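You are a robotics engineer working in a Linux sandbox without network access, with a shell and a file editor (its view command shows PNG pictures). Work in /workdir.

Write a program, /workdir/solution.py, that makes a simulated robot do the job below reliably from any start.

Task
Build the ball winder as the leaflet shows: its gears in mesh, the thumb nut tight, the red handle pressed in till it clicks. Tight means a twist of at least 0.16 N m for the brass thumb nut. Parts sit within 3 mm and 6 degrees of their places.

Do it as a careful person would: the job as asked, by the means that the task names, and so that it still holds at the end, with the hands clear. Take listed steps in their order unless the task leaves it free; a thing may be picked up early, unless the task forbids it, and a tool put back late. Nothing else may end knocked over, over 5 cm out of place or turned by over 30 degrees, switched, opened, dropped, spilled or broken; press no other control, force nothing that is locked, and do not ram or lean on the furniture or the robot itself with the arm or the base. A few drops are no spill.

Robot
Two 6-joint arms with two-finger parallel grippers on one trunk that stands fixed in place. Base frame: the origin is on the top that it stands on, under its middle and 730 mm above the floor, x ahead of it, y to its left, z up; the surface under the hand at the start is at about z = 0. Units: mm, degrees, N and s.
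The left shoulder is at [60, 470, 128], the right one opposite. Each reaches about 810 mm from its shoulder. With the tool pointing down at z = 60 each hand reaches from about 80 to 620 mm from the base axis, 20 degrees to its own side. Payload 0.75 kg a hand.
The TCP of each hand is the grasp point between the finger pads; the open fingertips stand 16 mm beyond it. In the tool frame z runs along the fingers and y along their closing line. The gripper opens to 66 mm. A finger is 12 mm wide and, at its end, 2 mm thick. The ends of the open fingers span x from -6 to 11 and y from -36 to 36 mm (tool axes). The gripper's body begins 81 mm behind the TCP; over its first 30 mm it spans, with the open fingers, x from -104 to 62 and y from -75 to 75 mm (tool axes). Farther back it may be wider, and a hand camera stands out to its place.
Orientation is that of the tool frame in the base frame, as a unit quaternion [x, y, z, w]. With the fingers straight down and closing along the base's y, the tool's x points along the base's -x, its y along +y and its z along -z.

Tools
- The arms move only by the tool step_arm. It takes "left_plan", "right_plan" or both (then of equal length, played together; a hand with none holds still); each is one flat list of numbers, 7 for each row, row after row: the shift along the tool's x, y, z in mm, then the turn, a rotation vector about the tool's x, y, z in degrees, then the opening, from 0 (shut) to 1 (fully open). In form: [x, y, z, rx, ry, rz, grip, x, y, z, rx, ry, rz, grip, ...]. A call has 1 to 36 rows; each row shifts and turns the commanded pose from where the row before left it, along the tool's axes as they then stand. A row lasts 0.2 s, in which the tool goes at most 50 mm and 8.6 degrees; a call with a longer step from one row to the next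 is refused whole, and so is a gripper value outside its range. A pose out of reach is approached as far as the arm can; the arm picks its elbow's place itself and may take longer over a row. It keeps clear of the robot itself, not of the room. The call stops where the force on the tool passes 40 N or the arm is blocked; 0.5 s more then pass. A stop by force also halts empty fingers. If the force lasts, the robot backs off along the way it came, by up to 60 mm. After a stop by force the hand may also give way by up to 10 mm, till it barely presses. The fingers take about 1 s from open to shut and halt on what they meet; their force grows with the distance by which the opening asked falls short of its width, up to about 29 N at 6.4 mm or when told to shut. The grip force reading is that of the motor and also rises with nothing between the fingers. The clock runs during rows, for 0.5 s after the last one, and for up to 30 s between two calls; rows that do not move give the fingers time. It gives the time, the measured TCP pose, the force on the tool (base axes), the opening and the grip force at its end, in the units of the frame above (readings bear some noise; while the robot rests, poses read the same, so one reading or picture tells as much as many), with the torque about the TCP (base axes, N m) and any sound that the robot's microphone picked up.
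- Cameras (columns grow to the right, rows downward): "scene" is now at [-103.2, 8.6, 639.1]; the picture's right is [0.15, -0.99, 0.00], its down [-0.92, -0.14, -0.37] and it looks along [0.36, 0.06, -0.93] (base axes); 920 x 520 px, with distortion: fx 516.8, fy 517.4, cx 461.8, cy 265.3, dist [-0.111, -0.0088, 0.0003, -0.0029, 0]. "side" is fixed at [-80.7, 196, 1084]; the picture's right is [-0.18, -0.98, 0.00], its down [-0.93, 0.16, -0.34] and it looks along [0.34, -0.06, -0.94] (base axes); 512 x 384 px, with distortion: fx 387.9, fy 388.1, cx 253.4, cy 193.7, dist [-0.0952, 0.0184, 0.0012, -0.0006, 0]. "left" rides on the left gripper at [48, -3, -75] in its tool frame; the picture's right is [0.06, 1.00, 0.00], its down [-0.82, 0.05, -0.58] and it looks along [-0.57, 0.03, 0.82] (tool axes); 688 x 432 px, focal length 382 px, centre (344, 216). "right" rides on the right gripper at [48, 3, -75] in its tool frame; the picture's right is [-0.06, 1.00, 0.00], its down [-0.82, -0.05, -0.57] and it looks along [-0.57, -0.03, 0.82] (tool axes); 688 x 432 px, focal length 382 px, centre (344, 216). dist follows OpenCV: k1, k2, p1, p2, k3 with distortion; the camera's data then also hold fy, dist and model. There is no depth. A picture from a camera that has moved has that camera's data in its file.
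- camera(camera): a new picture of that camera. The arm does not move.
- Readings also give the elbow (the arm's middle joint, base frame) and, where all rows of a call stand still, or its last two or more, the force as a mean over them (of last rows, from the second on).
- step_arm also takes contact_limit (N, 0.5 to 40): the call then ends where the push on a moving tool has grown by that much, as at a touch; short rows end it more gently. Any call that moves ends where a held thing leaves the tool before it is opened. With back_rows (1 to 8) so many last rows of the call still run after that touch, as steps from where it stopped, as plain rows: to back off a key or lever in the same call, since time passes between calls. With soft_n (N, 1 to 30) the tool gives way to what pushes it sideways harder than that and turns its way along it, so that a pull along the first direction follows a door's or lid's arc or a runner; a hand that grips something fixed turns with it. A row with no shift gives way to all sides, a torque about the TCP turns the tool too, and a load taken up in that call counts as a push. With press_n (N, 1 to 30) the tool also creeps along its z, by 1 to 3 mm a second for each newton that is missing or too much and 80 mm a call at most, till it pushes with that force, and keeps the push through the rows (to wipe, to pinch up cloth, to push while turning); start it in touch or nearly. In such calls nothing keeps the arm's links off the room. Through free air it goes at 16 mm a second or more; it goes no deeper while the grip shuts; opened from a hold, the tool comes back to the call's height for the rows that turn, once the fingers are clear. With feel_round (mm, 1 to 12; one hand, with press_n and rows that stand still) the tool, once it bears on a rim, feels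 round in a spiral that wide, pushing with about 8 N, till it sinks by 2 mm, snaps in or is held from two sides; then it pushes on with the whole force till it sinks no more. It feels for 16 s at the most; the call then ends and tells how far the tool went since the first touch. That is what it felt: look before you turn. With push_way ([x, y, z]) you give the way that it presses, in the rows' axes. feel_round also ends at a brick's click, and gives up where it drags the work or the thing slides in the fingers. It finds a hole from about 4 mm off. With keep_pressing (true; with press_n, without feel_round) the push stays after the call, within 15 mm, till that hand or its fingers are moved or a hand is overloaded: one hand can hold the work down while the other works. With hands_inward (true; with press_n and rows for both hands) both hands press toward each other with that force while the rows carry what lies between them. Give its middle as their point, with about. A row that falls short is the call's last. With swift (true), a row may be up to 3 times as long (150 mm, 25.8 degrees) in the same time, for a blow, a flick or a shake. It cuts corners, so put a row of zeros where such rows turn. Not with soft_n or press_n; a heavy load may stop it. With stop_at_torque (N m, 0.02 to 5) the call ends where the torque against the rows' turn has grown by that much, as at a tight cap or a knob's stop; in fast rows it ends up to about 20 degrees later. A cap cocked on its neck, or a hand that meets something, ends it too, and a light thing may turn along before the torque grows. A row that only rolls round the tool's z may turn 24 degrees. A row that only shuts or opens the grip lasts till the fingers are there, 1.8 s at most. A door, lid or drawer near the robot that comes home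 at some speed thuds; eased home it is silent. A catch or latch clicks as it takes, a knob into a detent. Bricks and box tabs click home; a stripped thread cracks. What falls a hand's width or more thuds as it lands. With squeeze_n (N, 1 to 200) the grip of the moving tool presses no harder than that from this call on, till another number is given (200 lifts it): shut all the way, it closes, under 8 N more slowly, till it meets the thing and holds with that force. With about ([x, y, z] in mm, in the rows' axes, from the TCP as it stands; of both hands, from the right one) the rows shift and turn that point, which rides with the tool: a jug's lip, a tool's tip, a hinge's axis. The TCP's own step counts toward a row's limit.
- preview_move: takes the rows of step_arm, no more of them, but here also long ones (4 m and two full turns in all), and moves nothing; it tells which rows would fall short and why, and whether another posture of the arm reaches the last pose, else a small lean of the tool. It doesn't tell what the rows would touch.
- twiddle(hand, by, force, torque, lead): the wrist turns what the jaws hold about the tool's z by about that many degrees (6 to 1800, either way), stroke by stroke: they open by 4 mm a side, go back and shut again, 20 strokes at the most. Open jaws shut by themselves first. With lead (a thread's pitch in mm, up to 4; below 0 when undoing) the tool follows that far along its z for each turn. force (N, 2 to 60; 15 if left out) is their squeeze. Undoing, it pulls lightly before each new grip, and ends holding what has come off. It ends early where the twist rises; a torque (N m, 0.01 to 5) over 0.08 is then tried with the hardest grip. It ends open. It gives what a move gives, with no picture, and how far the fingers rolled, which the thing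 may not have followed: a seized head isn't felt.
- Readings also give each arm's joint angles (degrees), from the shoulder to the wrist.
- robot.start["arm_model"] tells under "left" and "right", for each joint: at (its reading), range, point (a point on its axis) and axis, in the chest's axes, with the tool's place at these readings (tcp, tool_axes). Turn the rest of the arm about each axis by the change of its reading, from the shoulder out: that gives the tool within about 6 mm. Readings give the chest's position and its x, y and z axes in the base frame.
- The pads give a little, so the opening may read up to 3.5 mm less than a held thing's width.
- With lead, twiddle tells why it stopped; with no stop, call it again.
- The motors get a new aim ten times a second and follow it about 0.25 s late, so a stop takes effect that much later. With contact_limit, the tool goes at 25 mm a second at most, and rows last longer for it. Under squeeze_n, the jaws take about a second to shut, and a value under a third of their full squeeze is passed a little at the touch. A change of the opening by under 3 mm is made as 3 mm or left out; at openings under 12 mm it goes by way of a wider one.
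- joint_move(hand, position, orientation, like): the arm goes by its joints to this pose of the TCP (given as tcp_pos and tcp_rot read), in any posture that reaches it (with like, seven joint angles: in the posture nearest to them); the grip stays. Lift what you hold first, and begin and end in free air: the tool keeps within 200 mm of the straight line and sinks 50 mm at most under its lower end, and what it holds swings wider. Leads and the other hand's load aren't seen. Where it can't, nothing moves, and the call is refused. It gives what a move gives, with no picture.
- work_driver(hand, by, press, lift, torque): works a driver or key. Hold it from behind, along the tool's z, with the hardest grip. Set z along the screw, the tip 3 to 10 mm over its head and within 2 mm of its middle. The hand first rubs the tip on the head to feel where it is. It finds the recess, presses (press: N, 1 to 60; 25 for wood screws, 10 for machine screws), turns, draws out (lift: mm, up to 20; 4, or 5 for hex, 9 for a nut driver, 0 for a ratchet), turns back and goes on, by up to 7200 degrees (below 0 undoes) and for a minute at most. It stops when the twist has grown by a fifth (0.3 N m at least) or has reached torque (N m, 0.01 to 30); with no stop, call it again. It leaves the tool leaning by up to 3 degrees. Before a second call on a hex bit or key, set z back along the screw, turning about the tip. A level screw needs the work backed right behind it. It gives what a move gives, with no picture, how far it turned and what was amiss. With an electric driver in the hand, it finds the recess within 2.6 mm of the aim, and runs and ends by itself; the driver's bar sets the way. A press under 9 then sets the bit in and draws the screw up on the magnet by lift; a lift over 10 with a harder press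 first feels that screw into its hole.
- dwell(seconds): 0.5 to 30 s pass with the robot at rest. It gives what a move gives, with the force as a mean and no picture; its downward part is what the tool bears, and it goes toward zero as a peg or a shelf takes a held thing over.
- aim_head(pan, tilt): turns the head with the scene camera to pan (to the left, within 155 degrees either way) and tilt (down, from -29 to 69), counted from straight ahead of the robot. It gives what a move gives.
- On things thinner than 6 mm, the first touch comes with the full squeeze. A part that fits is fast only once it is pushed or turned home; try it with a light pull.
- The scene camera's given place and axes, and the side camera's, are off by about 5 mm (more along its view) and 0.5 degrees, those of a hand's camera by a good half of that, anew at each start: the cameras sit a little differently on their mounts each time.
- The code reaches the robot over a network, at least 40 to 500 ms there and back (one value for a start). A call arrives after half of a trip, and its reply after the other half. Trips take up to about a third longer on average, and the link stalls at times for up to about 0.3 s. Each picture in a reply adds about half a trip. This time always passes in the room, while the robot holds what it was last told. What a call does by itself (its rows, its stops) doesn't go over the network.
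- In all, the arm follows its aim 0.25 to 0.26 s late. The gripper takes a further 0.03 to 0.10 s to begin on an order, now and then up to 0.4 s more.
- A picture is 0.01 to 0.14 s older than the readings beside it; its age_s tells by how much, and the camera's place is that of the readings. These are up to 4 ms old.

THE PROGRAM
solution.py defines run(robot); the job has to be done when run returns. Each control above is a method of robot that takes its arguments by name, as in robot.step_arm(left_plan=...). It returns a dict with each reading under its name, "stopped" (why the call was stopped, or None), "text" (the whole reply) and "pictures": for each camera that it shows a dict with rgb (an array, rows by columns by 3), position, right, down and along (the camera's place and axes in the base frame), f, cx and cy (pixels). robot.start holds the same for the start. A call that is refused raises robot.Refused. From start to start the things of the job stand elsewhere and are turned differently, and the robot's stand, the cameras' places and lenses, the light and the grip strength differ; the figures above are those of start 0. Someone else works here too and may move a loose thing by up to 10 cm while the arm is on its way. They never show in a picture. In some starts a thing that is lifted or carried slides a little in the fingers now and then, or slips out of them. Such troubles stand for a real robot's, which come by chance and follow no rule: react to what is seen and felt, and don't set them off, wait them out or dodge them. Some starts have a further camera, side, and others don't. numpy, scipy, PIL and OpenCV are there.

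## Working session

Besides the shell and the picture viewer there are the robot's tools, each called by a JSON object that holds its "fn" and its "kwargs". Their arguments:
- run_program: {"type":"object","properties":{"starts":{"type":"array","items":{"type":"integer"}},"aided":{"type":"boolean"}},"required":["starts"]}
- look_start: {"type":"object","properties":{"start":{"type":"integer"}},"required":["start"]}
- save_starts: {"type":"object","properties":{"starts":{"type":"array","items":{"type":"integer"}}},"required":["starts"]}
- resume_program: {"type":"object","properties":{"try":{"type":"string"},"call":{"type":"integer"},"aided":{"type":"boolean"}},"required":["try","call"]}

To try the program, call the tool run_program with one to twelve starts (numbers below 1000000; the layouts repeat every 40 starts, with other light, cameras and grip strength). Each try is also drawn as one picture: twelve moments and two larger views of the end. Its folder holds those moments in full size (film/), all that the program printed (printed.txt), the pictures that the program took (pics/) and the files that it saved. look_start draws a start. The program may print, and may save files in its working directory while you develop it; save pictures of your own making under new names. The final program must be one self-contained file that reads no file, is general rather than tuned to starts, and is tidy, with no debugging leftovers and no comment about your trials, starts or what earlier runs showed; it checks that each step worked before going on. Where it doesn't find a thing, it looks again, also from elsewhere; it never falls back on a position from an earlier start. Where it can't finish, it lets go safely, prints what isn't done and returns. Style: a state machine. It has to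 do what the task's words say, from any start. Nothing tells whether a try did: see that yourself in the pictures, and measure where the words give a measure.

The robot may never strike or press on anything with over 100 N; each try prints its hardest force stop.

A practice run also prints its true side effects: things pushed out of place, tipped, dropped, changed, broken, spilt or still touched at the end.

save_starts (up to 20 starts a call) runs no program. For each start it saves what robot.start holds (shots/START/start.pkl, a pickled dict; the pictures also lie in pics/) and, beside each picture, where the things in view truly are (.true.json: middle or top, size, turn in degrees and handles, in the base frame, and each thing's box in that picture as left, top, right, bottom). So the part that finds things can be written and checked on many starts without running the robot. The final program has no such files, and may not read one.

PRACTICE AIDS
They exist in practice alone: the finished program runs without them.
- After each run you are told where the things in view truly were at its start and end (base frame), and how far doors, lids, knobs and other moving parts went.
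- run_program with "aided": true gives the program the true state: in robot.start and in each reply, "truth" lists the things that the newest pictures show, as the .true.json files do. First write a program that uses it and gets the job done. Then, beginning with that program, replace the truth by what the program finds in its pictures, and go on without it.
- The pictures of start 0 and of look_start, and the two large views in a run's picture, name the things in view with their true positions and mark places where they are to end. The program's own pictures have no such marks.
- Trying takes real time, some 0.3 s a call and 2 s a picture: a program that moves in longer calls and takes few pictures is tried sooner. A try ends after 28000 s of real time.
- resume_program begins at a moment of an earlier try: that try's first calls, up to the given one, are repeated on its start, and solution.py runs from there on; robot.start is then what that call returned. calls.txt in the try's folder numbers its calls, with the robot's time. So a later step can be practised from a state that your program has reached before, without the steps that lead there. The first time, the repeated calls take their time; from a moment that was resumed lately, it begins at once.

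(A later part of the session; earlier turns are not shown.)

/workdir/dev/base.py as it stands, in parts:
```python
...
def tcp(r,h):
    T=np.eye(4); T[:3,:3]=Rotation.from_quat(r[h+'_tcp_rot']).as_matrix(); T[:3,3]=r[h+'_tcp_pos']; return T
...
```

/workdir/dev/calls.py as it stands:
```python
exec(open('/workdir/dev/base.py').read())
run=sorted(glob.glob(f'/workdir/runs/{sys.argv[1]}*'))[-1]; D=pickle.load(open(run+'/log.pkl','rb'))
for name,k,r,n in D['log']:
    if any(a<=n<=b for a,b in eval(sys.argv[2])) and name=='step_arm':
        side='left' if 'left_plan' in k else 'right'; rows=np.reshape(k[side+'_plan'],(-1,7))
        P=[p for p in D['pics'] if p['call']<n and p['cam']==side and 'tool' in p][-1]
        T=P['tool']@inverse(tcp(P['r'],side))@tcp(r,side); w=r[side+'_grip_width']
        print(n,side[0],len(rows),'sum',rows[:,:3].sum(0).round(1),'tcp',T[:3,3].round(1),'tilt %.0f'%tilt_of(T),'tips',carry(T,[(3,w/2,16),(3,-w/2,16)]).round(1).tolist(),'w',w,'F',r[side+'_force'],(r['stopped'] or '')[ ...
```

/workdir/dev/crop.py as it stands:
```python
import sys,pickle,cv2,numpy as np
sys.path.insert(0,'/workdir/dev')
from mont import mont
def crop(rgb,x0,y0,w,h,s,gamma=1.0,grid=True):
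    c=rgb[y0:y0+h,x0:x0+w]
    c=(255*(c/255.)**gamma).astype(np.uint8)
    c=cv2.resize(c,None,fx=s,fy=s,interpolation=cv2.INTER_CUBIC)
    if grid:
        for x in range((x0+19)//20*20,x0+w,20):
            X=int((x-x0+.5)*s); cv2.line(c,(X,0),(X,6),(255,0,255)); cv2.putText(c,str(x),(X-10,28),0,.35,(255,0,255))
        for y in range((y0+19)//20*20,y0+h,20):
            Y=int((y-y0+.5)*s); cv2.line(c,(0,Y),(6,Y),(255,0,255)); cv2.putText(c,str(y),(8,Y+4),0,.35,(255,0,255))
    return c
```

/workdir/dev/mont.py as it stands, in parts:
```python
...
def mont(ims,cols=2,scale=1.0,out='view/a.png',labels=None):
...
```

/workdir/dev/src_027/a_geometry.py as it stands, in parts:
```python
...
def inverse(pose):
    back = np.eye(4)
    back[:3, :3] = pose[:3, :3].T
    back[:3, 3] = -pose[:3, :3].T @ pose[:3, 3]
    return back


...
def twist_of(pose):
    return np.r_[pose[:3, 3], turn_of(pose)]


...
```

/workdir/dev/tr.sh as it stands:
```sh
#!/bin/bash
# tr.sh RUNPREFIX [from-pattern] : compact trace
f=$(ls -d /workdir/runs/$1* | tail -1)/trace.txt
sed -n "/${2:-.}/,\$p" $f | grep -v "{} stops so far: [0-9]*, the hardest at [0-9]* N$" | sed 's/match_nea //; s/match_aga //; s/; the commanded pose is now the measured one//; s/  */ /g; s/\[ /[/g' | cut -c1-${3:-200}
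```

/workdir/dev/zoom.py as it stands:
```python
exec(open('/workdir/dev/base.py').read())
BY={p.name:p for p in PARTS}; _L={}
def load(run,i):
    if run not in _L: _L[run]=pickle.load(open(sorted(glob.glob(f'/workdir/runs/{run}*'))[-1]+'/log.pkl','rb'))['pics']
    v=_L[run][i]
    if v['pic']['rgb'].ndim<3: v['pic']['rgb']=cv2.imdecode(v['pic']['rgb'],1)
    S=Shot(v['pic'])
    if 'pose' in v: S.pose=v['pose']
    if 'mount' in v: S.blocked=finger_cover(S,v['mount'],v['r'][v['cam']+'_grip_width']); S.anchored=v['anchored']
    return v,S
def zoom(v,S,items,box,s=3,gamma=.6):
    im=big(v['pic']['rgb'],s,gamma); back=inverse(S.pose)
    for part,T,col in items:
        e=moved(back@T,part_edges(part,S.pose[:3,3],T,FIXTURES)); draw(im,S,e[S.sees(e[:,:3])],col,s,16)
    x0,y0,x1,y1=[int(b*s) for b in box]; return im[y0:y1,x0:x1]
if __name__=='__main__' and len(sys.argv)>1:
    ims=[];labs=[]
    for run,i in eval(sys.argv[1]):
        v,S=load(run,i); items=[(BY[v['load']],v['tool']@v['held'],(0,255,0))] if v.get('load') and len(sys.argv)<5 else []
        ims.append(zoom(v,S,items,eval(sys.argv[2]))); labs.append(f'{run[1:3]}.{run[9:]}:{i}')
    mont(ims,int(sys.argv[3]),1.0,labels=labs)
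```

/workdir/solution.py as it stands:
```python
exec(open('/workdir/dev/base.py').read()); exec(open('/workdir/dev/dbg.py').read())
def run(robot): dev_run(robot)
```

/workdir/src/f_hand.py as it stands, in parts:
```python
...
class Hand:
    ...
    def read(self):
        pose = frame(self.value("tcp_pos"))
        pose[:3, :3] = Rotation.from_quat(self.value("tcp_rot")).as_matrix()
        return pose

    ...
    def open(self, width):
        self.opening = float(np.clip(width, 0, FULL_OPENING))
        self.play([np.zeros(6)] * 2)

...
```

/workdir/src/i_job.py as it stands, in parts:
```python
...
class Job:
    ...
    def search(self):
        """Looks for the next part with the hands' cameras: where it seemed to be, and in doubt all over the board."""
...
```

```bash
cd /workdir; cat > dev/an_spin.py <<'P'
import sys; a=sys.argv; sys.argv=sys.argv[:1]
exec(open('/workdir/dev/zoom.py').read())
import re
for d in sorted(glob.glob(f'/workdir/runs/{a[1]}*/log.pkl')):
    run=d.split('/')[-2]; L=open(d[:-7]+'trace.txt').read().split('\n'); D=pickle.load(open(d,'rb')); R={n:r for _,k,r,n in D['log']}
    for k,l in enumerate(L):
        if l.startswith('== release') and 'yarn' in l:
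            c=int(re.search(r'\[(\d+)\]',l).group(1)); side=l.split()[-1]
            m=[x for x in L[k:k+12] if 'match_loo' in x]
            t=twist_of(inverse(tcp(R[c],side))@tcp(R[c+1],side))
            print(run[9:],c,'moved',t.round(1),'F',R[c][side+'_force'],'->',R[c+1][side+'_force'],'spin',m[0].split('yaw')[1] if m else None)
P
python3 dev/an_spin.py 028;python3 dev/an_spin.py 027
```

```text
104 309 moved [-1.9  0.2  0.4 -0.  -0.2 -0.1] F [-0.7, -3.0, 3.3] -> [-0.1, -4.2, 2.7] spin  -6.6
104 326 moved [ 0.6 -0.8  2.1  0.   0.   0.1] F [-2.2, 12.1, 3.9] -> [-1.6, 3.6, 3.4] spin  -0.6
106 319 moved [ 2.1 -0.1 -0.2 -0.3  0.  -0.2] F [1.8, 0.5, 3.6] -> [0.3, 4.4, 1.3] spin  -0.0
108 303 moved [ 0.4  0.2 -0.1 -0.1 -0.   0. ] F [0.1, 1.4, 0.8] -> [0.5, 0.5, 1.8] spin  -0.5
109 358 moved [ 0.   0.4  0.1 -0.1 -0.   0. ] F [0.1, 3.3, 1.0] -> [-0.4, -0.9, 3.5] spin  0.9
110 305 moved [-0.3  0.6  1.2 -0.3 -0.   0. ] F [-1.5, 2.7, 2.5] -> [-1.2, -1.0, 4.3] spin  7.1
110 325 moved [ 0.2  0.6  0.2 -0.2 -0.   0.1] F [-2.5, 7.2, 4.1] -> [-2.9, 8.9, 2.4] spin  -1.5
111 294 moved [ 0.1  0.3  1.1 -0.2  0.   0.1] F [1.3, 2.7, 4.4] -> [0.1, 1.5, 2.7] spin  -6.2
111 311 moved [ 1.7  0.2  2.6 -0.3  0.2  0. ] F [-0.9, 10.0, 3.5] -> [-0.6, 8.4, -0.7] spin  -0.4
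113 309 moved [0. 0. 0. 0. 0. 0.] F [0.7, -0.9, 4.5] -> [0.5, 0.8, 1.9] spin  -0.4
114 303 moved [ 0.3  1.   1.3 -0.1  0.1  0. ] F [0.5, 1.6, 1.3] -> [-1.0, -0.5, 1.5] spin  0.3
115 319 moved [ 1.4  1.2  0.4 -0.7  0.   0.2] F [1.8, 3.6, -0.5] -> [-0.9, 1.7, 2.0] spin  -3.6
115 337 moved [ 0.9  0.5  2.5 -0.3  0.2  0. ] F [-0.2, 8.1, 4.1] -> [-1.4, 6.5, 1.8] spin  -0.9
116 314 moved [ 0.2  0.8  0.8 -0.1  0.1  0. ] F [0.6, 0.3, 1.5] -> [-0.3, 1.4, 1.8] spin  61.3
116 332 moved [ 0.6 -0.   0.9  0.  -0.1  0.2] F [-3.3, 7.4, 2.5] -> [-5.2, 9.2, -0.2] spin  -0.0
118 335 moved [-0.1 -0.   0.  -0.1 -0.   0.2] F [1.1, -1.4, 4.6] -> [-0.5, 5.3, -1.9] spin  0.7
119 303 moved [ 0.3  0.9  0.1 -0.2  0.1  0. ] F [-0.3, 2.4, 3.1] -> [-0.5, -1.1, 3.7] spin  -0.1
0 356 moved [-0.  -1.1  0.5  0.3 -0.2 -0. ] F [-2.5, 6.1, -0.3] -> [-0.9, 2.4, 3.9] spin  -11.5
0 373 moved [ 1.3  0.3  2.2 -0.4  0.1 -0.1] F [-1.2, 6.2, 5.4] -> [-1.7, 6.8, 0.5] spin  75.7
0 389 moved [ 0.3  0.8  0.1 -0.2 -0.1  0.1] F [-2.5, 10.8, 5.2] -> [-3.5, 10.3, 4.1] spin  1.6
1 339 moved [ 2.9 -0.5 -0.3  0.   0.3  0.1] F [2.5, 1.3, 2.7] -> [-1.1, 0.9, 2.0] spin  10.0
1 356 moved [-0.3  0.4 -0.  -0.1 -0.2  0.2] F [-1.3, 5.3, 5.2] -> [0.5, -1.2, 0.3] spin  0.6
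10 411 moved [ 0.4 -1.2  1.2  0.6 -0.1 -0.1] F [-3.5, 6.7, 1.1] -> [-0.6, 2.9, 3.2] spin  15.9
10 429 moved [ 0.1  0.3  1.9  0.1 -0.   0.6] F [-2.4, 10.9, 5.1] -> [0.8, 1.1, 4.1] spin  0.2
100 360 moved [0. 0. 0. 0. 0. 0.] F [0.3, 3.3, -0.4] -> [0.6, 0.0, 1.4] spin  0.5
103 357 moved [ 0.2  0.6  0.4 -0.1  0.   0. ] F [0.0, 0.2, 3.1] -> [0.9, 0.8, 2.6] spin  2.2
15 404 moved [ 0.2  1.3  0.5 -0.5  0.1  0.1] F [0.6, 0.3, 1.9] -> [0.7, -1.4, 3.4] spin  -0.1
17 363 moved [-0.2 -1.5  1.2  0.6 -0.3  0.1] F [-1.6, 0.4, 1.9] -> [-1.1, 3.4, 0.5] spin  46.3
17 382 moved [ 0.4 -0.1  0.8  0.  -0.1  0.2] F [-4.5, 9.5, 3.0] -> [-2.7, 3.8, 0.8] spin  -0.4
2 316 moved [-0.1  1.1  0.  -0.3  0.1  0. ] F [0.1, -1.1, 6.4] -> [1.2, -2.7, 2.4] spin  0.5
3 422 moved [ 0.2  0.3  0.5 -0.2  0.   0. ] F [-0.6, 2.9, 1.9] -> [1.1, 1.5, 2.5] spin  0.3
4 398 moved [-0.1  0.4 -0.1 -0.2 -0.1  0.2] F [-1.9, 3.5, -1.2] -> [0.2, -1.7, 1.7] spin  14.8
4 417 moved [-0.3  0.5  0.1 -0.1  0.1  0. ] F [-3.4, 8.7, 2.4] -> [-0.1, -2.7, 1.5] spin  0.1
7 311 moved [ 0.1 -0.  -0.   0.  -0.   0.1] F [1.1, 1.3, 1.2] -> [0.4, 1.0, 2.5] spin  1.5
```

```bash
cd /workdir; dev/tr.sh 028_start118 "== survey.*spindle" 150 | head -30; python3 dev/calls.py 028_start118 "[(53,64)]" | cut -c1-190;  python3 dev/show.py 028_start118 "[16,17,18,19]" 2 0.8
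```

```text
== survey [50] t=77.8 real=119 spindle left
 [53] pic 16 overview True [-0.3 0. 0. ]
 find_part spindle q0.51 [-22.5 259.1 61.2] tilt 112.3 yaw -133.6
 find_part crank wheel q0.82 [5.3 -230.4 8.7] tilt 0.1 yaw 5.9
 find_part thumb nut q0.89 [143.2 -7.3 9. ] tilt 0.0 yaw 0.0
 find_part handle q0.84 [57.1 201.4 15.9] tilt 88.9 yaw 176.1
 find_part yarn guide q1.02 [105.8 245. 10.9] tilt 0.5 yaw -1.1
== choose [53] t=84.1 real=188 spindle left
== approach [53] t=84.1 real=207 spindle left
 [56] pic 17 l d=1.0/0.2 at [-24.7 260.2 127.4] w 57.0
 match_lyi spindle q0.66 [-22.7 258.3 61.1] tilt 112.4 yaw -133.3
 [57] settle 0x [-0.7 0.1 0. ] F [1.2, -2.1, 6.0]
 [58] pic 18 l d=0.3/0.1 at [-23.6 260.2 92.4] w 57.0
 match_lyi spindle q0.68 [-22.8 258.5 61.4] tilt 112.7 yaw -133.2
== take [58] t=123.4 real=239 spindle left
 [60] settle 0x [0.2 -0.3 -0.2] F [0.0, -2.5, 5.4]
 SETBACK the fingers missed the spindle
== recover [61] t=129.9 real=244 spindle left
== survey [63] t=133.6 real=250 spindle left
 [66] pic 19 overview True [-0.3 0. 0. ]
 find_part spindle q0.53 [-26.9 258. 59.3] tilt 112.3 yaw -157.6
 find_part crank wheel q0.82 [5.3 -230.4 8.7] tilt 0.1 yaw -6.1
 find_part thumb nut q0.84 [143.3 -7.3 9. ] tilt 0.0 yaw 0.0
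 find_part handle q0.81 [57.7 201.9 15.1] tilt 89.1 yaw 176.3
 find_part yarn guide q1.01 [105.8 244.9 10.9] tilt 0.5 yaw -1.1
== search [66] t=138.6 real=296 spindle left
 [69] pic 20 l d=0.4/0.1 at [-75.7 311.6 130.8] w 65.9
 find_part spindle q0.53 [-28.3 256.8 62.9] tilt 113.2 yaw -159.6
== choose [69] t=171.2 real=354 spindle left
== approach [69] t=171.2 real=364 spindle left
54 l 16 sum [ -11.9 -226.7  106.9] tcp [-14.2 262.9 120.2] tilt 1 tips [[10.7, 277.8, 104.9], [-41.0, 253.8, 103.5]] w 57.0 F [-1.7, 9.4, -2.2] 
55 l 3 sum [ 4.   1.5 -2.5] tcp [-14.2 261.7 122.8] tilt 1 tips [[10.5, 276.0, 106.6], [-41.5, 252.6, 107.0]] w 57.0 F [1.1, -9.5, 2.2] 
57 l 5 sum [ 0.   1.  40.4] tcp [-24.3 259.5  92.4] tilt 0 tips [[0.1, 274.4, 76.3], [-51.4, 250.1, 76.5]] w 57.0 F [1.2, -2.1, 6.0] 
59 l 2 sum [ 1.3 -0.3 -5.7] tcp [-24.5 261.1  92.9] tilt 0 tips [[0.1, 275.9, 76.9], [-51.6, 251.9, 76.9]] w 57.0 F [3.4, -10.3, 1.4] 
60 l 4 sum [-0.7  0.2 27.7] tcp [-24.8 260.5  70.9] tilt 0 tips [[-0.2, 275.3, 54.9], [-51.9, 251.3, 54.9]] w 57.0 F [0.0, -2.5, 5.4] 
61 l 2 sum [0. 0. 0.] tcp [-24.2 260.7  69.4] tilt 0 tips [[-7.3, 271.8, 53.4], [-43.6, 255.0, 53.4]] w 40.0 F [0.1, -1.1, 4.3] 
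62 l 2 sum [0. 0. 0.] tcp [-24.  260.8  69.4] tilt 0 tips [[-2.1, 274.3, 53.4], [-48.4, 252.9, 53.4]] w 51.0 F [-1.6, 1.8, -1.9] 
63 l 5 sum [ -3.5   0.1 -54.1] tcp [-22.9 261.4 114.9] tilt 0 tips [[-1.0, 274.9, 98.9], [-47.3, 253.5, 98.9]] w 51.0 F [0.9, 0.3, -8.0] 
64 l 16 sum [  29.9  218.1 -117.8] tcp [ 83.6 468.9 231.9] tilt 3 tips [[80.1, 494.0, 215.4], [79.9, 443.0, 216.7]] w 51.0 F [-7.3, -1.5, -8.1] 
```

View /workdir/view/a.png

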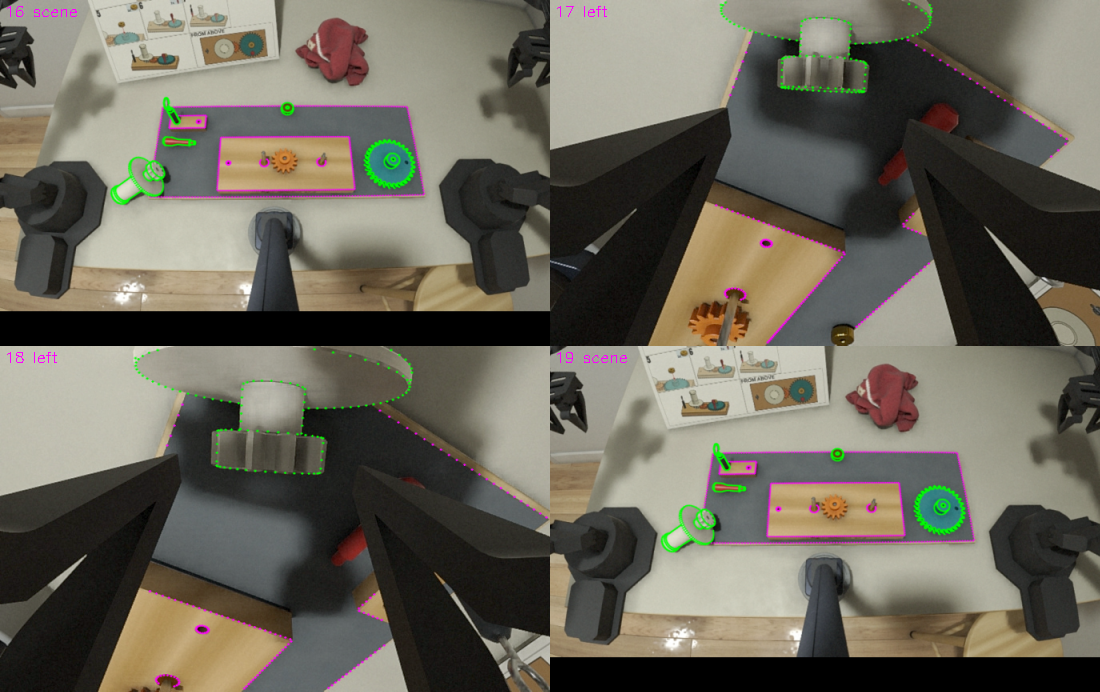

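```bash
cd /workdir; dev/tr.sh 028_start118 "." 150 | grep -v glide | head -44; ls runs/028_start118/film; python3 dev/calls.py 028_start118 "[(12,33),(47,52)]" | cut -c1-75
```

```text
== find_winder [2] t=0.0 real=1 small gear 
== survey [6] t=9.5 real=10 small gear 
 [7] pic 3 overview True [-0.3 -0.1 0. ]
 find_part small gear q0.68 [154.6 89. 8.9] tilt 0.0 yaw 10.7
 find_part spindle q0.75 [-21.1 237.4 8.6] tilt 0.1 yaw 0.1
 find_part crank wheel q0.82 [5.2 -230.2 8.6] tilt 0.1 yaw -6.0
 find_part thumb nut q0.84 [143. -7.1 9. ] tilt 0.0 yaw 0.0
 find_part handle q0.87 [60.6 201.2 11.1] tilt 81.6 yaw 179.1
 find_part yarn guide q0.95 [105.8 245. 10.8] tilt 0.4 yaw 0.0
== choose [7] t=9.5 real=18 small gear 
 [11] pic 5 l d=6.9/2.3 at [-6.3 76.2 169.5] w 65.9
 [14] pic 6 l d=1.1/1.5 at [1.6 30. 165.4] w 65.9
 [17] pic 7 l d=1.6/0.3 at [20.5 8.9 166.4] w 65.9
== approach [17] t=33.1 real=44 small gear left
 [20] pic 8 l d=0.5/0.1 at [155.4 87.2 93.5] w 42.1
 match_lyi small gear q0.86 [154.4 86.7 8.6] tilt 0.2 yaw 11.2
 [22] settle 1x [0.5 -0.1 1.8] F [-7.1, 13.6, -1.8]
 [23] pic 9 l LOOSE d=0.0/0.0 at [154.9 85.4 58.8] w 42.1
 match_lyi small gear q0.79 [154.9 86.3 8.5] tilt 0.2 yaw 11.2
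== take [23] t=42.1 real=55 small gear left
 [25] settle 0x [-0.1 0.4 -0.4] F [1.5, -3.7, 4.4]
 [28] pic 10 l LOOSE d=0.0/0.0 at [155.2 85.7 69. ] w 20.5
 small gear q0.69 [154.2 87.6 38.6] tilt 0.1 yaw 10.5
== route [28] t=48.0 real=65 small gear left
== align [28] t=48.0 real=65 small gear left
 [31] pic 11 l d=0.7/0.1 at [1.7 1.8 110.7] w 20.5
 small gear q0.65 [0.1 2.9 79.9] tilt 0.3 yaw 40.0
 [33] pic 12 l d=0.1/0.0 at [1.6 1.8 104.2] w 20.5
 small gear q0.66 [0.1 2.9 73.3] tilt 0.3 yaw 40.0
== enter [33] t=55.6 real=78 small gear left
 [39] pic 13 l d=0.2/0.0 at [2. 1.2 85.3] w 20.5
 small gear q0.67 [0.2 2.4 54.6] tilt 0.2 yaw 39.8
== lower [39] t=62.6 real=88 small gear left
 [47] pic 14 l d=0.3/0.1 at [2.1 1.3 68.3] w 20.5
 small gear q0.64 [0.7 2.3 37.4] tilt 0.8 yaw 40.1
== release [47] t=72.0 real=108 small gear left
== verify [49] t=77.8 real=118 small gear left
 [50] pic 15 l d=0.1/0.0 at [2.2 4.7 110.8] w 40.8
 small gear q0.81 [0.7 2.9 36.6] tilt 0.8 yaw 44.9
== survey [50] t=77.8 real=119 spindle left
 [53] pic 16 overview True [-0.3 0. 0. ]
 find_part spindle q0.51 [-22.5 259.1 61.2] tilt 112.3 yaw -133.6
 find_part crank wheel q0.82 [5.3 -230.4 8.7] tilt 0.1 yaw 5.9
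 find_part thumb nut q0.89 [143.2 -7.3 9. ] tilt 0.0 yaw 0.0
00_0s.png
01_18s.png
02_44s.png
03_70s.png
04_118s.png
05_170s.png
06_257s.png
07_317s.png
08_373s.png
09_466s.png
10_576s.png
11_685s.png
12 l 18 sum [-35.9 -24.8  20.5] tcp [ -0.3  29.9 164.4] tilt 2 tips [[2.1, 
13 l 3 sum [  2.3   4.1 -15.2] tcp [ -0.5  30.3 166.7] tilt 2 tips [[2.0, 6
15 l 31 sum [-23.7   5.7  15.2] tcp [ 19.2   7.6 163.2] tilt 1 tips [[42.7,
16 l 3 sum [  1.8  -3.2 -17.1] tcp [ 18.8   7.8 166.4] tilt 1 tips [[42.2, 
18 l 18 sum [100.3 104.9  92.4] tcp [156.1  82.5  90.3] tilt 1 tips [[173.7
19 l 3 sum [-3.2 -0.2 -4.1] tcp [156.6  82.3  90.4] tilt 1 tips [[174.2, 94
21 l 5 sum [ 1.  -1.3 36.7] tcp [157.   85.6  61. ] tilt 1 tips [[174.7, 97
22 l 2 sum [-2.8 -3.8 -3.3] tcp [154.3  84.8  58.9] tilt 0 tips [[171.9, 96
24 l 2 sum [ -1.8   1.9 -10. ] tcp [154.3  84.   61.3] tilt 0 tips [[171.8,
25 l 4 sum [ 4.5  1.3 34.9] tcp [155.6  84.3  38.9] tilt 0 tips [[173.2, 96
26 l 2 sum [0. 0. 0.] tcp [155.3  83.7  38.8] tilt 1 tips [[163.2, 90.8, 22
27 l 4 sum [ -5.5   0.9 -51.8] tcp [155.4  85.8  68.9] tilt 0 tips [[163.3,
29 l 16 sum [  37.8 -168.4  -57.5] tcp [  3.8   5.9 141.6] tilt 1 tips [[7.
30 l 4 sum [ 3.9  2.8 30.1] tcp [  0.9   6.4 114.7] tilt 1 tips [[4.4, 16.4
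32 l 3 sum [-0.  -0.1  8.2] tcp [  1.5   1.7 104.2] tilt 1 tips [[4.9, 11.8
48 l 8 sum [0. 0. 0.] tcp [ 2.5  1.1 68.3] tilt 0 tips [[11.3, 19.8, 52.4],
49 l 5 sum [ -2.2  -1.1 -58.6] tcp [  3.1   5.2 111.1] tilt 1 tips [[12.0, 
51 l 20 sum [  57.8  463.6 -113.2] tcp [ 93.1 469.1 231. ] tilt 2 tips [[90
52 l 3 sum [-4.6  0.1  4.3] tcp [ 96.2 469.7 229. ] tilt 2 tips [[92.8, 490
```

```bash
cd /workdir; cat dev/mont.py; cat > /tmp/a.py <<'P'
exec(open('/workdir/dev/base.py').read())
fs=sorted(glob.glob('/workdir/runs/028_start118/film/*.png'))[:5]
ims=[cv2.imread(f)[...,::-1].copy() for f in fs]; print(ims[0].shape)
mont(ims,3,0.8,labels=[f[-10:] for f in fs])
P
python3 /tmp/a.py; grep -n "heard" runs/028_start118/trace.txt
```

```text
import sys,pickle,cv2,numpy as np
def mont(ims,cols=2,scale=1.0,out='view/a.png',labels=None):
    h=max(i.shape[0] for i in ims); w=max(i.shape[1] for i in ims)
    T=[]
    for k,i in enumerate(ims):
        t=np.zeros((h,w,3),np.uint8); t[:i.shape[0],:i.shape[1]]=i
        if scale!=1: t=cv2.resize(t,None,fx=scale,fy=scale,interpolation=cv2.INTER_AREA if scale<1 else cv2.INTER_CUBIC)
        if labels: cv2.putText(t,str(labels[k]),(4,16),cv2.FONT_HERSHEY_SIMPLEX,0.5,(255,0,255),1)
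        T.append(t)
    while len(T)%cols: T.append(T[0]*0)
    cv2.imwrite('/workdir/'+out,np.vstack([np.hstack(T[j:j+cols]) for j in range(0,len(T),cols)])[:,:,::-1])
if __name__=='__main__':
    L=pickle.load(open(sys.argv[1]+'/log.pkl','rb'))['shots']
    idx=eval(sys.argv[2])
    mont([L[i]['pic']['rgb'] for i in idx],int(sys.argv[3]),float(sys.argv[4]),sys.argv[5] if len(sys.argv)>5 else 'view/a.png',[f"{i} {L[i]['tag']}" for i in idx])
(400, 640, 3)
298:   [305 t=625.1] step_arm {'press_n': 16, 'push_way': [0.21041384080978934, 0.014356653562511304, 0.9775069831434242]} heard: snap
```

View /workdir/view/a.png

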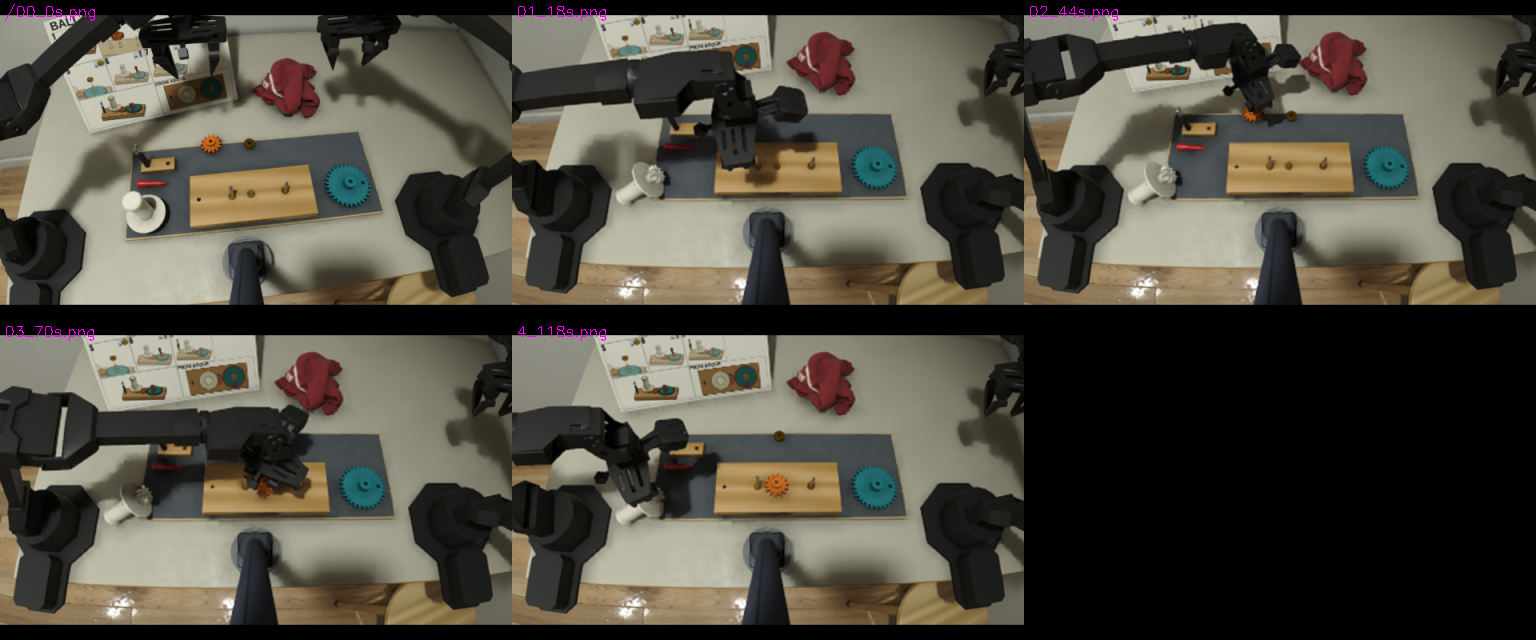

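```bash
cd /workdir; dev/tr.sh 028_start109 "== screw" 130 | head -50; python3 dev/calls.py 028_start109 "[(168,210)]" | sed 's/tips.*\]\] //' | cut -c1-120
```

```text
== screw [165] t=300.9 real=406 thumb nut right
 [166] roll 110 Tz 0.0 j6 157.0 F [0.5, -0.9, 4.7]
 [169] pic 48 r d=0.9/0.4 at [1.1 -76.2 93.8] w 38.4
 thumb nut q0.75 [0.1 -74.7 76. ] tilt 0.2 yaw -60.0
 [173] settle 4x [-0.7 1.2 -1.4] F [2.7, 10.4, -2.9]
 [175] roll 311 Tz 0.08 j6 157.0 F [2.2, 10.2, -1.2]
 [179] settle 2x [-0.4 -0.4 -0.1] F [2.6, 12.9, -2.3]
 [181] roll 310 Tz -0.03 j6 157.0 F [0.4, 4.4, -4.1]
 [184] pic 49 r LOOSE d=0.0/0.0 at [-0.6 -78.1 94. ] w 38.1
 thumb nut q0.62 [-0.9 -79.6 75.4] tilt 0.7 yaw -60.0
 [186] settle 2x [-0.8 0.9 -0.4] F [4.3, 12.6, -0.6]
 [188] roll 309 Tz -0.02 j6 158.0 F [1.8, 6.5, 0.2]
 [192] settle 2x [-1.1 0.6 -0.3] F [3.1, 11.5, -2.7]
 [194] roll 310 Tz -0.01 j6 157.0 F [-2.2, -2.0, -7.7]
 [197] pic 50 r LOOSE d=0.0/0.0 at [-0.5 -78.4 93.7] w 38.1
 thumb nut q0.54 [-0.8 -79.8 74.5] tilt 1.1 yaw -60.0
 [200] settle 3x [0.8 -0.7 -1.9] F [-2.8, -9.8, -2.9]
 [202 t=376.1] step_arm {'stop_at_torque': 0.12} stopped in row 4 (right hand): the held thing left the tool
 [202] roll 310 Tz 0.01 j6 -85.0 F [0.2, -0.3, -1.0]
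 [204] roll -68 Tz -0.03 j6 -152.0 F [0.4, -2.9, -1.0]
 [205] pic 51 r LOOSE d=0.0/0.0 at [12.9 -75.8 97.3] w 39.1
 thumb nut q0.04 [0.1 -74.7 74.1] tilt 0.0 yaw -60.0
 SETBACK the thumb nut does not show on its post
== recover [205] t=379.8 real=518 thumb nut right
== survey [207] t=383.4 real=520 thumb nut right
 [211] pic 52 overview True [-2.8 -6.5 -1.1]
 find_part thumb nut q0.93 [-0.4 -74.6 73.2] tilt 0.2 yaw 0.0
 find_part handle q0.85 [84.9 -109.2 11.1] tilt 80.3 yaw 25.4
 find_part yarn guide q0.88 [103.2 253.5 10.8] tilt 0.4 yaw -0.2
== search [211] t=395.3 real=530 thumb nut right
 [214] pic 53 r d=0.5/0.4 at [5. -77.8 129.1] w 66.0
 find_part thumb nut q0.44 [-14.7 -69.7 52.6] tilt 24.2 yaw 76.7
 [217] pic 54 r d=0.3/0.1 at [-7.7 -74.9 133.7] w 66.0
 find_part thumb nut q0.96 [0.3 -74.2 71.7] tilt 0.3 yaw -0.0
== choose [217] t=418.4 real=550 thumb nut right
== approach [217] t=418.4 real=551 thumb nut right
 [220] pic 55 r d=0.5/0.2 at [-0.3 -74.6 145.5] w 46.9
 match_lyi thumb nut q0.56 [-0.1 -74.6 71.8] tilt 0.3 yaw 0.0
 [222] settle 1x [-0.6 -1. 0.5] F [-1.1, -11.3, -0.2]
 [223] pic 56 r d=0.0/0.1 at [0.7 -74.3 113.3] w 46.9
 match_lyi thumb nut q0.66 [-0.2 -74.5 72.3] tilt 0.3 yaw -0.0
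== take [223] t=428.3 real=560 thumb nut right
 [228] settle 3x [-0.5 -0.2 -0. ] F [4.1, 13.2, -1.1]
== screw [229] t=436.8 real=567 thumb nut right
 [230] roll 150 Tz 0.08 j6 153.0 F [2.2, 10.7, -0.4]
 [233] pic 57 r d=0.8/0.3 at [-0.5 -76.4 91.9] w 38.4
 thumb nut q0.68 [0.3 -74.8 72.1] tilt 0.1 yaw -0.0
 [235] settle 2x [1.1 -0. -0.9] F [1.9, 5.5, 2.4]
 [238] roll 310 Tz 0.12 j6 154.0 F [1.5, 7.0, 5.2]
 [241] settle 1x [-0.2 -1. -1.4] F [-2.7, -8.5, -3.9]
168 r 17 sum [0. 0. 0.] tcp [  1.  -75.9  93.9] tilt 2 w 38.4 F [0.7, 3.5, 2.4] 
170 r 2 sum [ 3.5 -3.  -4.6] tcp [  0.5 -73.3  99.2] tilt 1 w 38.4 F [-3.3, -11.1, -2.3] 
171 r 2 sum [-5.3  1.7  7.2] tcp [  0.7 -76.   93.4] tilt 1 w 38.4 F [0.0, -5.8, 1.2] 
172 r 2 sum [  2.4  -4.3 -18.7] tcp [ -0.3 -72.9  95.2] tilt 0 w 38.4 F [1.8, 7.6, -2.3] 
173 r 2 sum [-3.2  2.8  0.8] tcp [  0.3 -75.7  97.1] tilt 0 w 38.4 F [2.7, 10.4, -2.9] 
174 r 2 sum [0. 0. 0.] tcp [ -1.3 -75.7  97.1] tilt 0 w 25.8 F [1.4, 6.6, -0.4] 
175 r 18 sum [0. 0. 0.] tcp [ -2.4 -78.5  96.5] tilt 1 w 25.8 F [2.2, 10.2, -1.2] 
176 r 2 sum [0. 0. 0.] tcp [ -2.3 -77.3  97.5] tilt 0 w 38.8 F [1.7, 11.4, -2.1] 
177 r 17 sum [0. 0. 0.] tcp [ -1.8 -77.6  97.5] tilt 0 w 38.8 F [1.4, 5.9, -3.5] 
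178 r 2 sum [ 7.5 -1.5 13.9] tcp [ -0.1 -71.2  95.3] tilt 0 w 38.8 F [-3.7, -10.8, -0.6] 
179 r 2 sum [ -6.5   3.4 -10.7] tcp [ -0.7 -74.4  95. ] tilt 0 w 38.8 F [2.6, 12.9, -2.3] 
180 r 2 sum [0. 0. 0.] tcp [ -0.6 -74.6  95. ] tilt 0 w 25.5 F [2.0, 11.7, 0.6] 
181 r 18 sum [0. 0. 0.] tcp [ -2.1 -76.2  94.5] tilt 0 w 25.2 F [0.4, 4.4, -4.1] 
182 r 2 sum [0. 0. 0.] tcp [ -1.3 -77.3  94.5] tilt 1 w 38.1 F [-0.1, 2.5, -4.9] 
183 r 17 sum [0. 0. 0.] tcp [ -0.7 -77.8  94.3] tilt 0 w 38.1 F [0.2, 2.1, -5.0] 
185 r 2 sum [ 6.1 -3.7 10.5] tcp [  1.5 -72.   94.9] tilt 0 w 38.1 F [-1.4, -11.2, -1.2] 
186 r 2 sum [ -7.    2.1 -11.1] tcp [  0.  -75.9  95.3] tilt 1 w 38.1 F [4.3, 12.6, -0.6] 
187 r 2 sum [0. 0. 0.] tcp [  0.9 -77.1  95.1] tilt 1 w 25.2 F [3.5, 12.7, 0.7] 
188 r 18 sum [0. 0. 0.] tcp [ -2.1 -76.7  94.3] tilt 0 w 25.2 F [1.8, 6.5, 0.2] 
189 r 2 sum [0. 0. 0.] tcp [ -2.5 -77.2  94.9] tilt 0 w 38.1 F [1.5, 9.4, -3.0] 
190 r 17 sum [0. 0. 0.] tcp [ -2.9 -77.7  94.9] tilt 0 w 38.1 F [0.7, 4.4, -2.5] 
191 r 2 sum [ 8.2 -0.4 12.1] tcp [  0.8 -71.6  94.6] tilt 0 w 38.1 F [-2.6, -11.4, -1.6] 
192 r 2 sum [ -7.1   2.3 -10.5] tcp [ -0.3 -75.9  94.3] tilt 0 w 38.1 F [3.1, 11.5, -2.7] 
193 r 2 sum [0. 0. 0.] tcp [  1.4 -77.1  94.2] tilt 1 w 25.2 F [3.4, 11.9, 0.2] 
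194 r 18 sum [0. 0. 0.] tcp [ -2.  -77.4  93.7] tilt 0 w 25.2 F [-2.2, -2.0, -7.7] 
195 r 2 sum [0. 0. 0.] tcp [ -1.3 -78.5  93.6] tilt 1 w 38.1 F [-0.9, -1.9, -6.1] 
196 r 17 sum [0. 0. 0.] tcp [ -0.4 -78.4  93.7] tilt 1 w 38.1 F [0.3, 2.0, -3.1] 
198 r 2 sum [ 6.5 -3.5 11.1] tcp [  1.5 -72.   95.2] tilt 0 w 38.1 F [-1.6, -11.8, -1.4] 
199 r 2 sum [-6.3  1.1 -9.8] tcp [ -1.7 -75.1  93.7] tilt 0 w 38.1 F [4.1, 13.9, -0.4] 
200 r 2 sum [4.  1.2 5.2] tcp [ -0.1 -73.5  95.8] tilt 0 w 38.1 F [-2.8, -9.8, -2.9] 
201 r 2 sum [0. 0. 0.] tcp [  3.1 -74.6  96.4] tilt 0 w 22.8 F [0.8, -6.7, 0.0] 
202 r 18 sum [0. 0. 0.] tcp [ 12.5 -75.9  97.6] tilt 1 w 0.0 F [0.2, -0.3, -1.0] stopped in row 4 (ri
203 r 2 sum [0. 0. 0.] tcp [ 13.9 -75.7  97.9] tilt 1 w 39.1 F [-0.1, -2.8, -1.0] 
204 r 6 sum [0. 0. 0.] tcp [ 12.7 -75.7  97.7] tilt 1 w 39.1 F [0.4, -2.9, -1.0] 
206 r 2 sum [0. 0. 0.] tcp [ 13.2 -75.8  97.3] tilt 1 w 50.0 F [0.6, -1.1, -1.1] 
207 r 5 sum [ -0.6  -3.7 -54.2] tcp [  8.7 -74.9 138.2] tilt 1 w 50.0 F [0.5, -0.3, -6.2] 
208 r 36 sum [151.3 126.6 -84.4] tcp [  59.  -403.3  223.8] tilt 3 w 50.0 F [3.3, 2.4, -2.8] 
209 r 9 sum [ 12.3 -61.8 -17.4] tcp [  69.5 -469.   240.7] tilt 4 w 50.0 F [-4.4, 1.9, -6.7] 
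210 r 3 sum [-1.4  0.6 -1.5] tcp [  71.3 -469.3  242.8] tilt 3 w 50.0 F [-4.5, -1.1, -6.1] 
```

```bash
cd /workdir; ls; ls src dev; wc -l src/*; cat dev/build.sh
```

```text
__pycache__
dev
pics
runs
shots
solution.py
src
start0
view
dev:
__pycache__
an_col.py
an_drift.py
an_fr.py
an_fr2.py
an_fr3.py
an_hyst.py
an_leaf.py
an_reach.py
an_reach2.py
an_spin.py
an_tau.py
an_tau2.py
an_tau3.py
base.py
build.sh
cal_finger.py
cal_kit.py
cal_lathe.py
cal_prof.py
cal_ring.py
calls.py
collect.py
crop.py
dbg.py
ed.py
explib.py
faults.py
kin.py
kit.pkl
lay.py
mont.py
mounts.pkl
off.py
show.py
src_016
src_019
src_024
src_026
src_027
sum.sh
t1.py
t2.py
t3.py
t4.py
t5.py
t6.py
t7.py
t_drop.py
t_flip.py
t_j3.py
t_loop.py
t_lying.py
t_plan.py
t_scene.py
t_slide.py
t_true.py
ticket
tr.sh
true26.pkl
zoom.py

src:
0_head.py
a_geometry.py
b_edges.py
c_things.py
d_sight.py
e_arm.py
f_hand.py
g_bench.py
h_plans.py
i_job.py
    17 src/0_head.py
    79 src/a_geometry.py
   219 src/b_edges.py
   179 src/c_things.py
   310 src/d_sight.py
   104 src/e_arm.py
   254 src/f_hand.py
    99 src/g_bench.py
   246 src/h_plans.py
   549 src/i_job.py
  2056 total
#!/bin/bash
# build.sh final | dev
cd /workdir
if [ "$1" = final ]; then
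python3 - <<'P'
import glob
parts=[open(f).read().strip('\n') for f in sorted(glob.glob('/workdir/src/*.py'))]
s='\n\n\n'.join(parts)+'\n'
s=s.replace("    def run(self, state=None):\n        state = state or self.find_winder\n","    def run(self):\n        state = self.find_winder\n")
open('/workdir/solution.py','w').write(s)
P
else
cat > solution.py <<P
exec(open('/workdir/dev/base.py').read()); exec(open('/workdir/dev/dbg.py').read())
def run(robot): dev_run(robot${2:+,$2})
P
fi
python3 -m py_compile solution.py && wc solution.py
```

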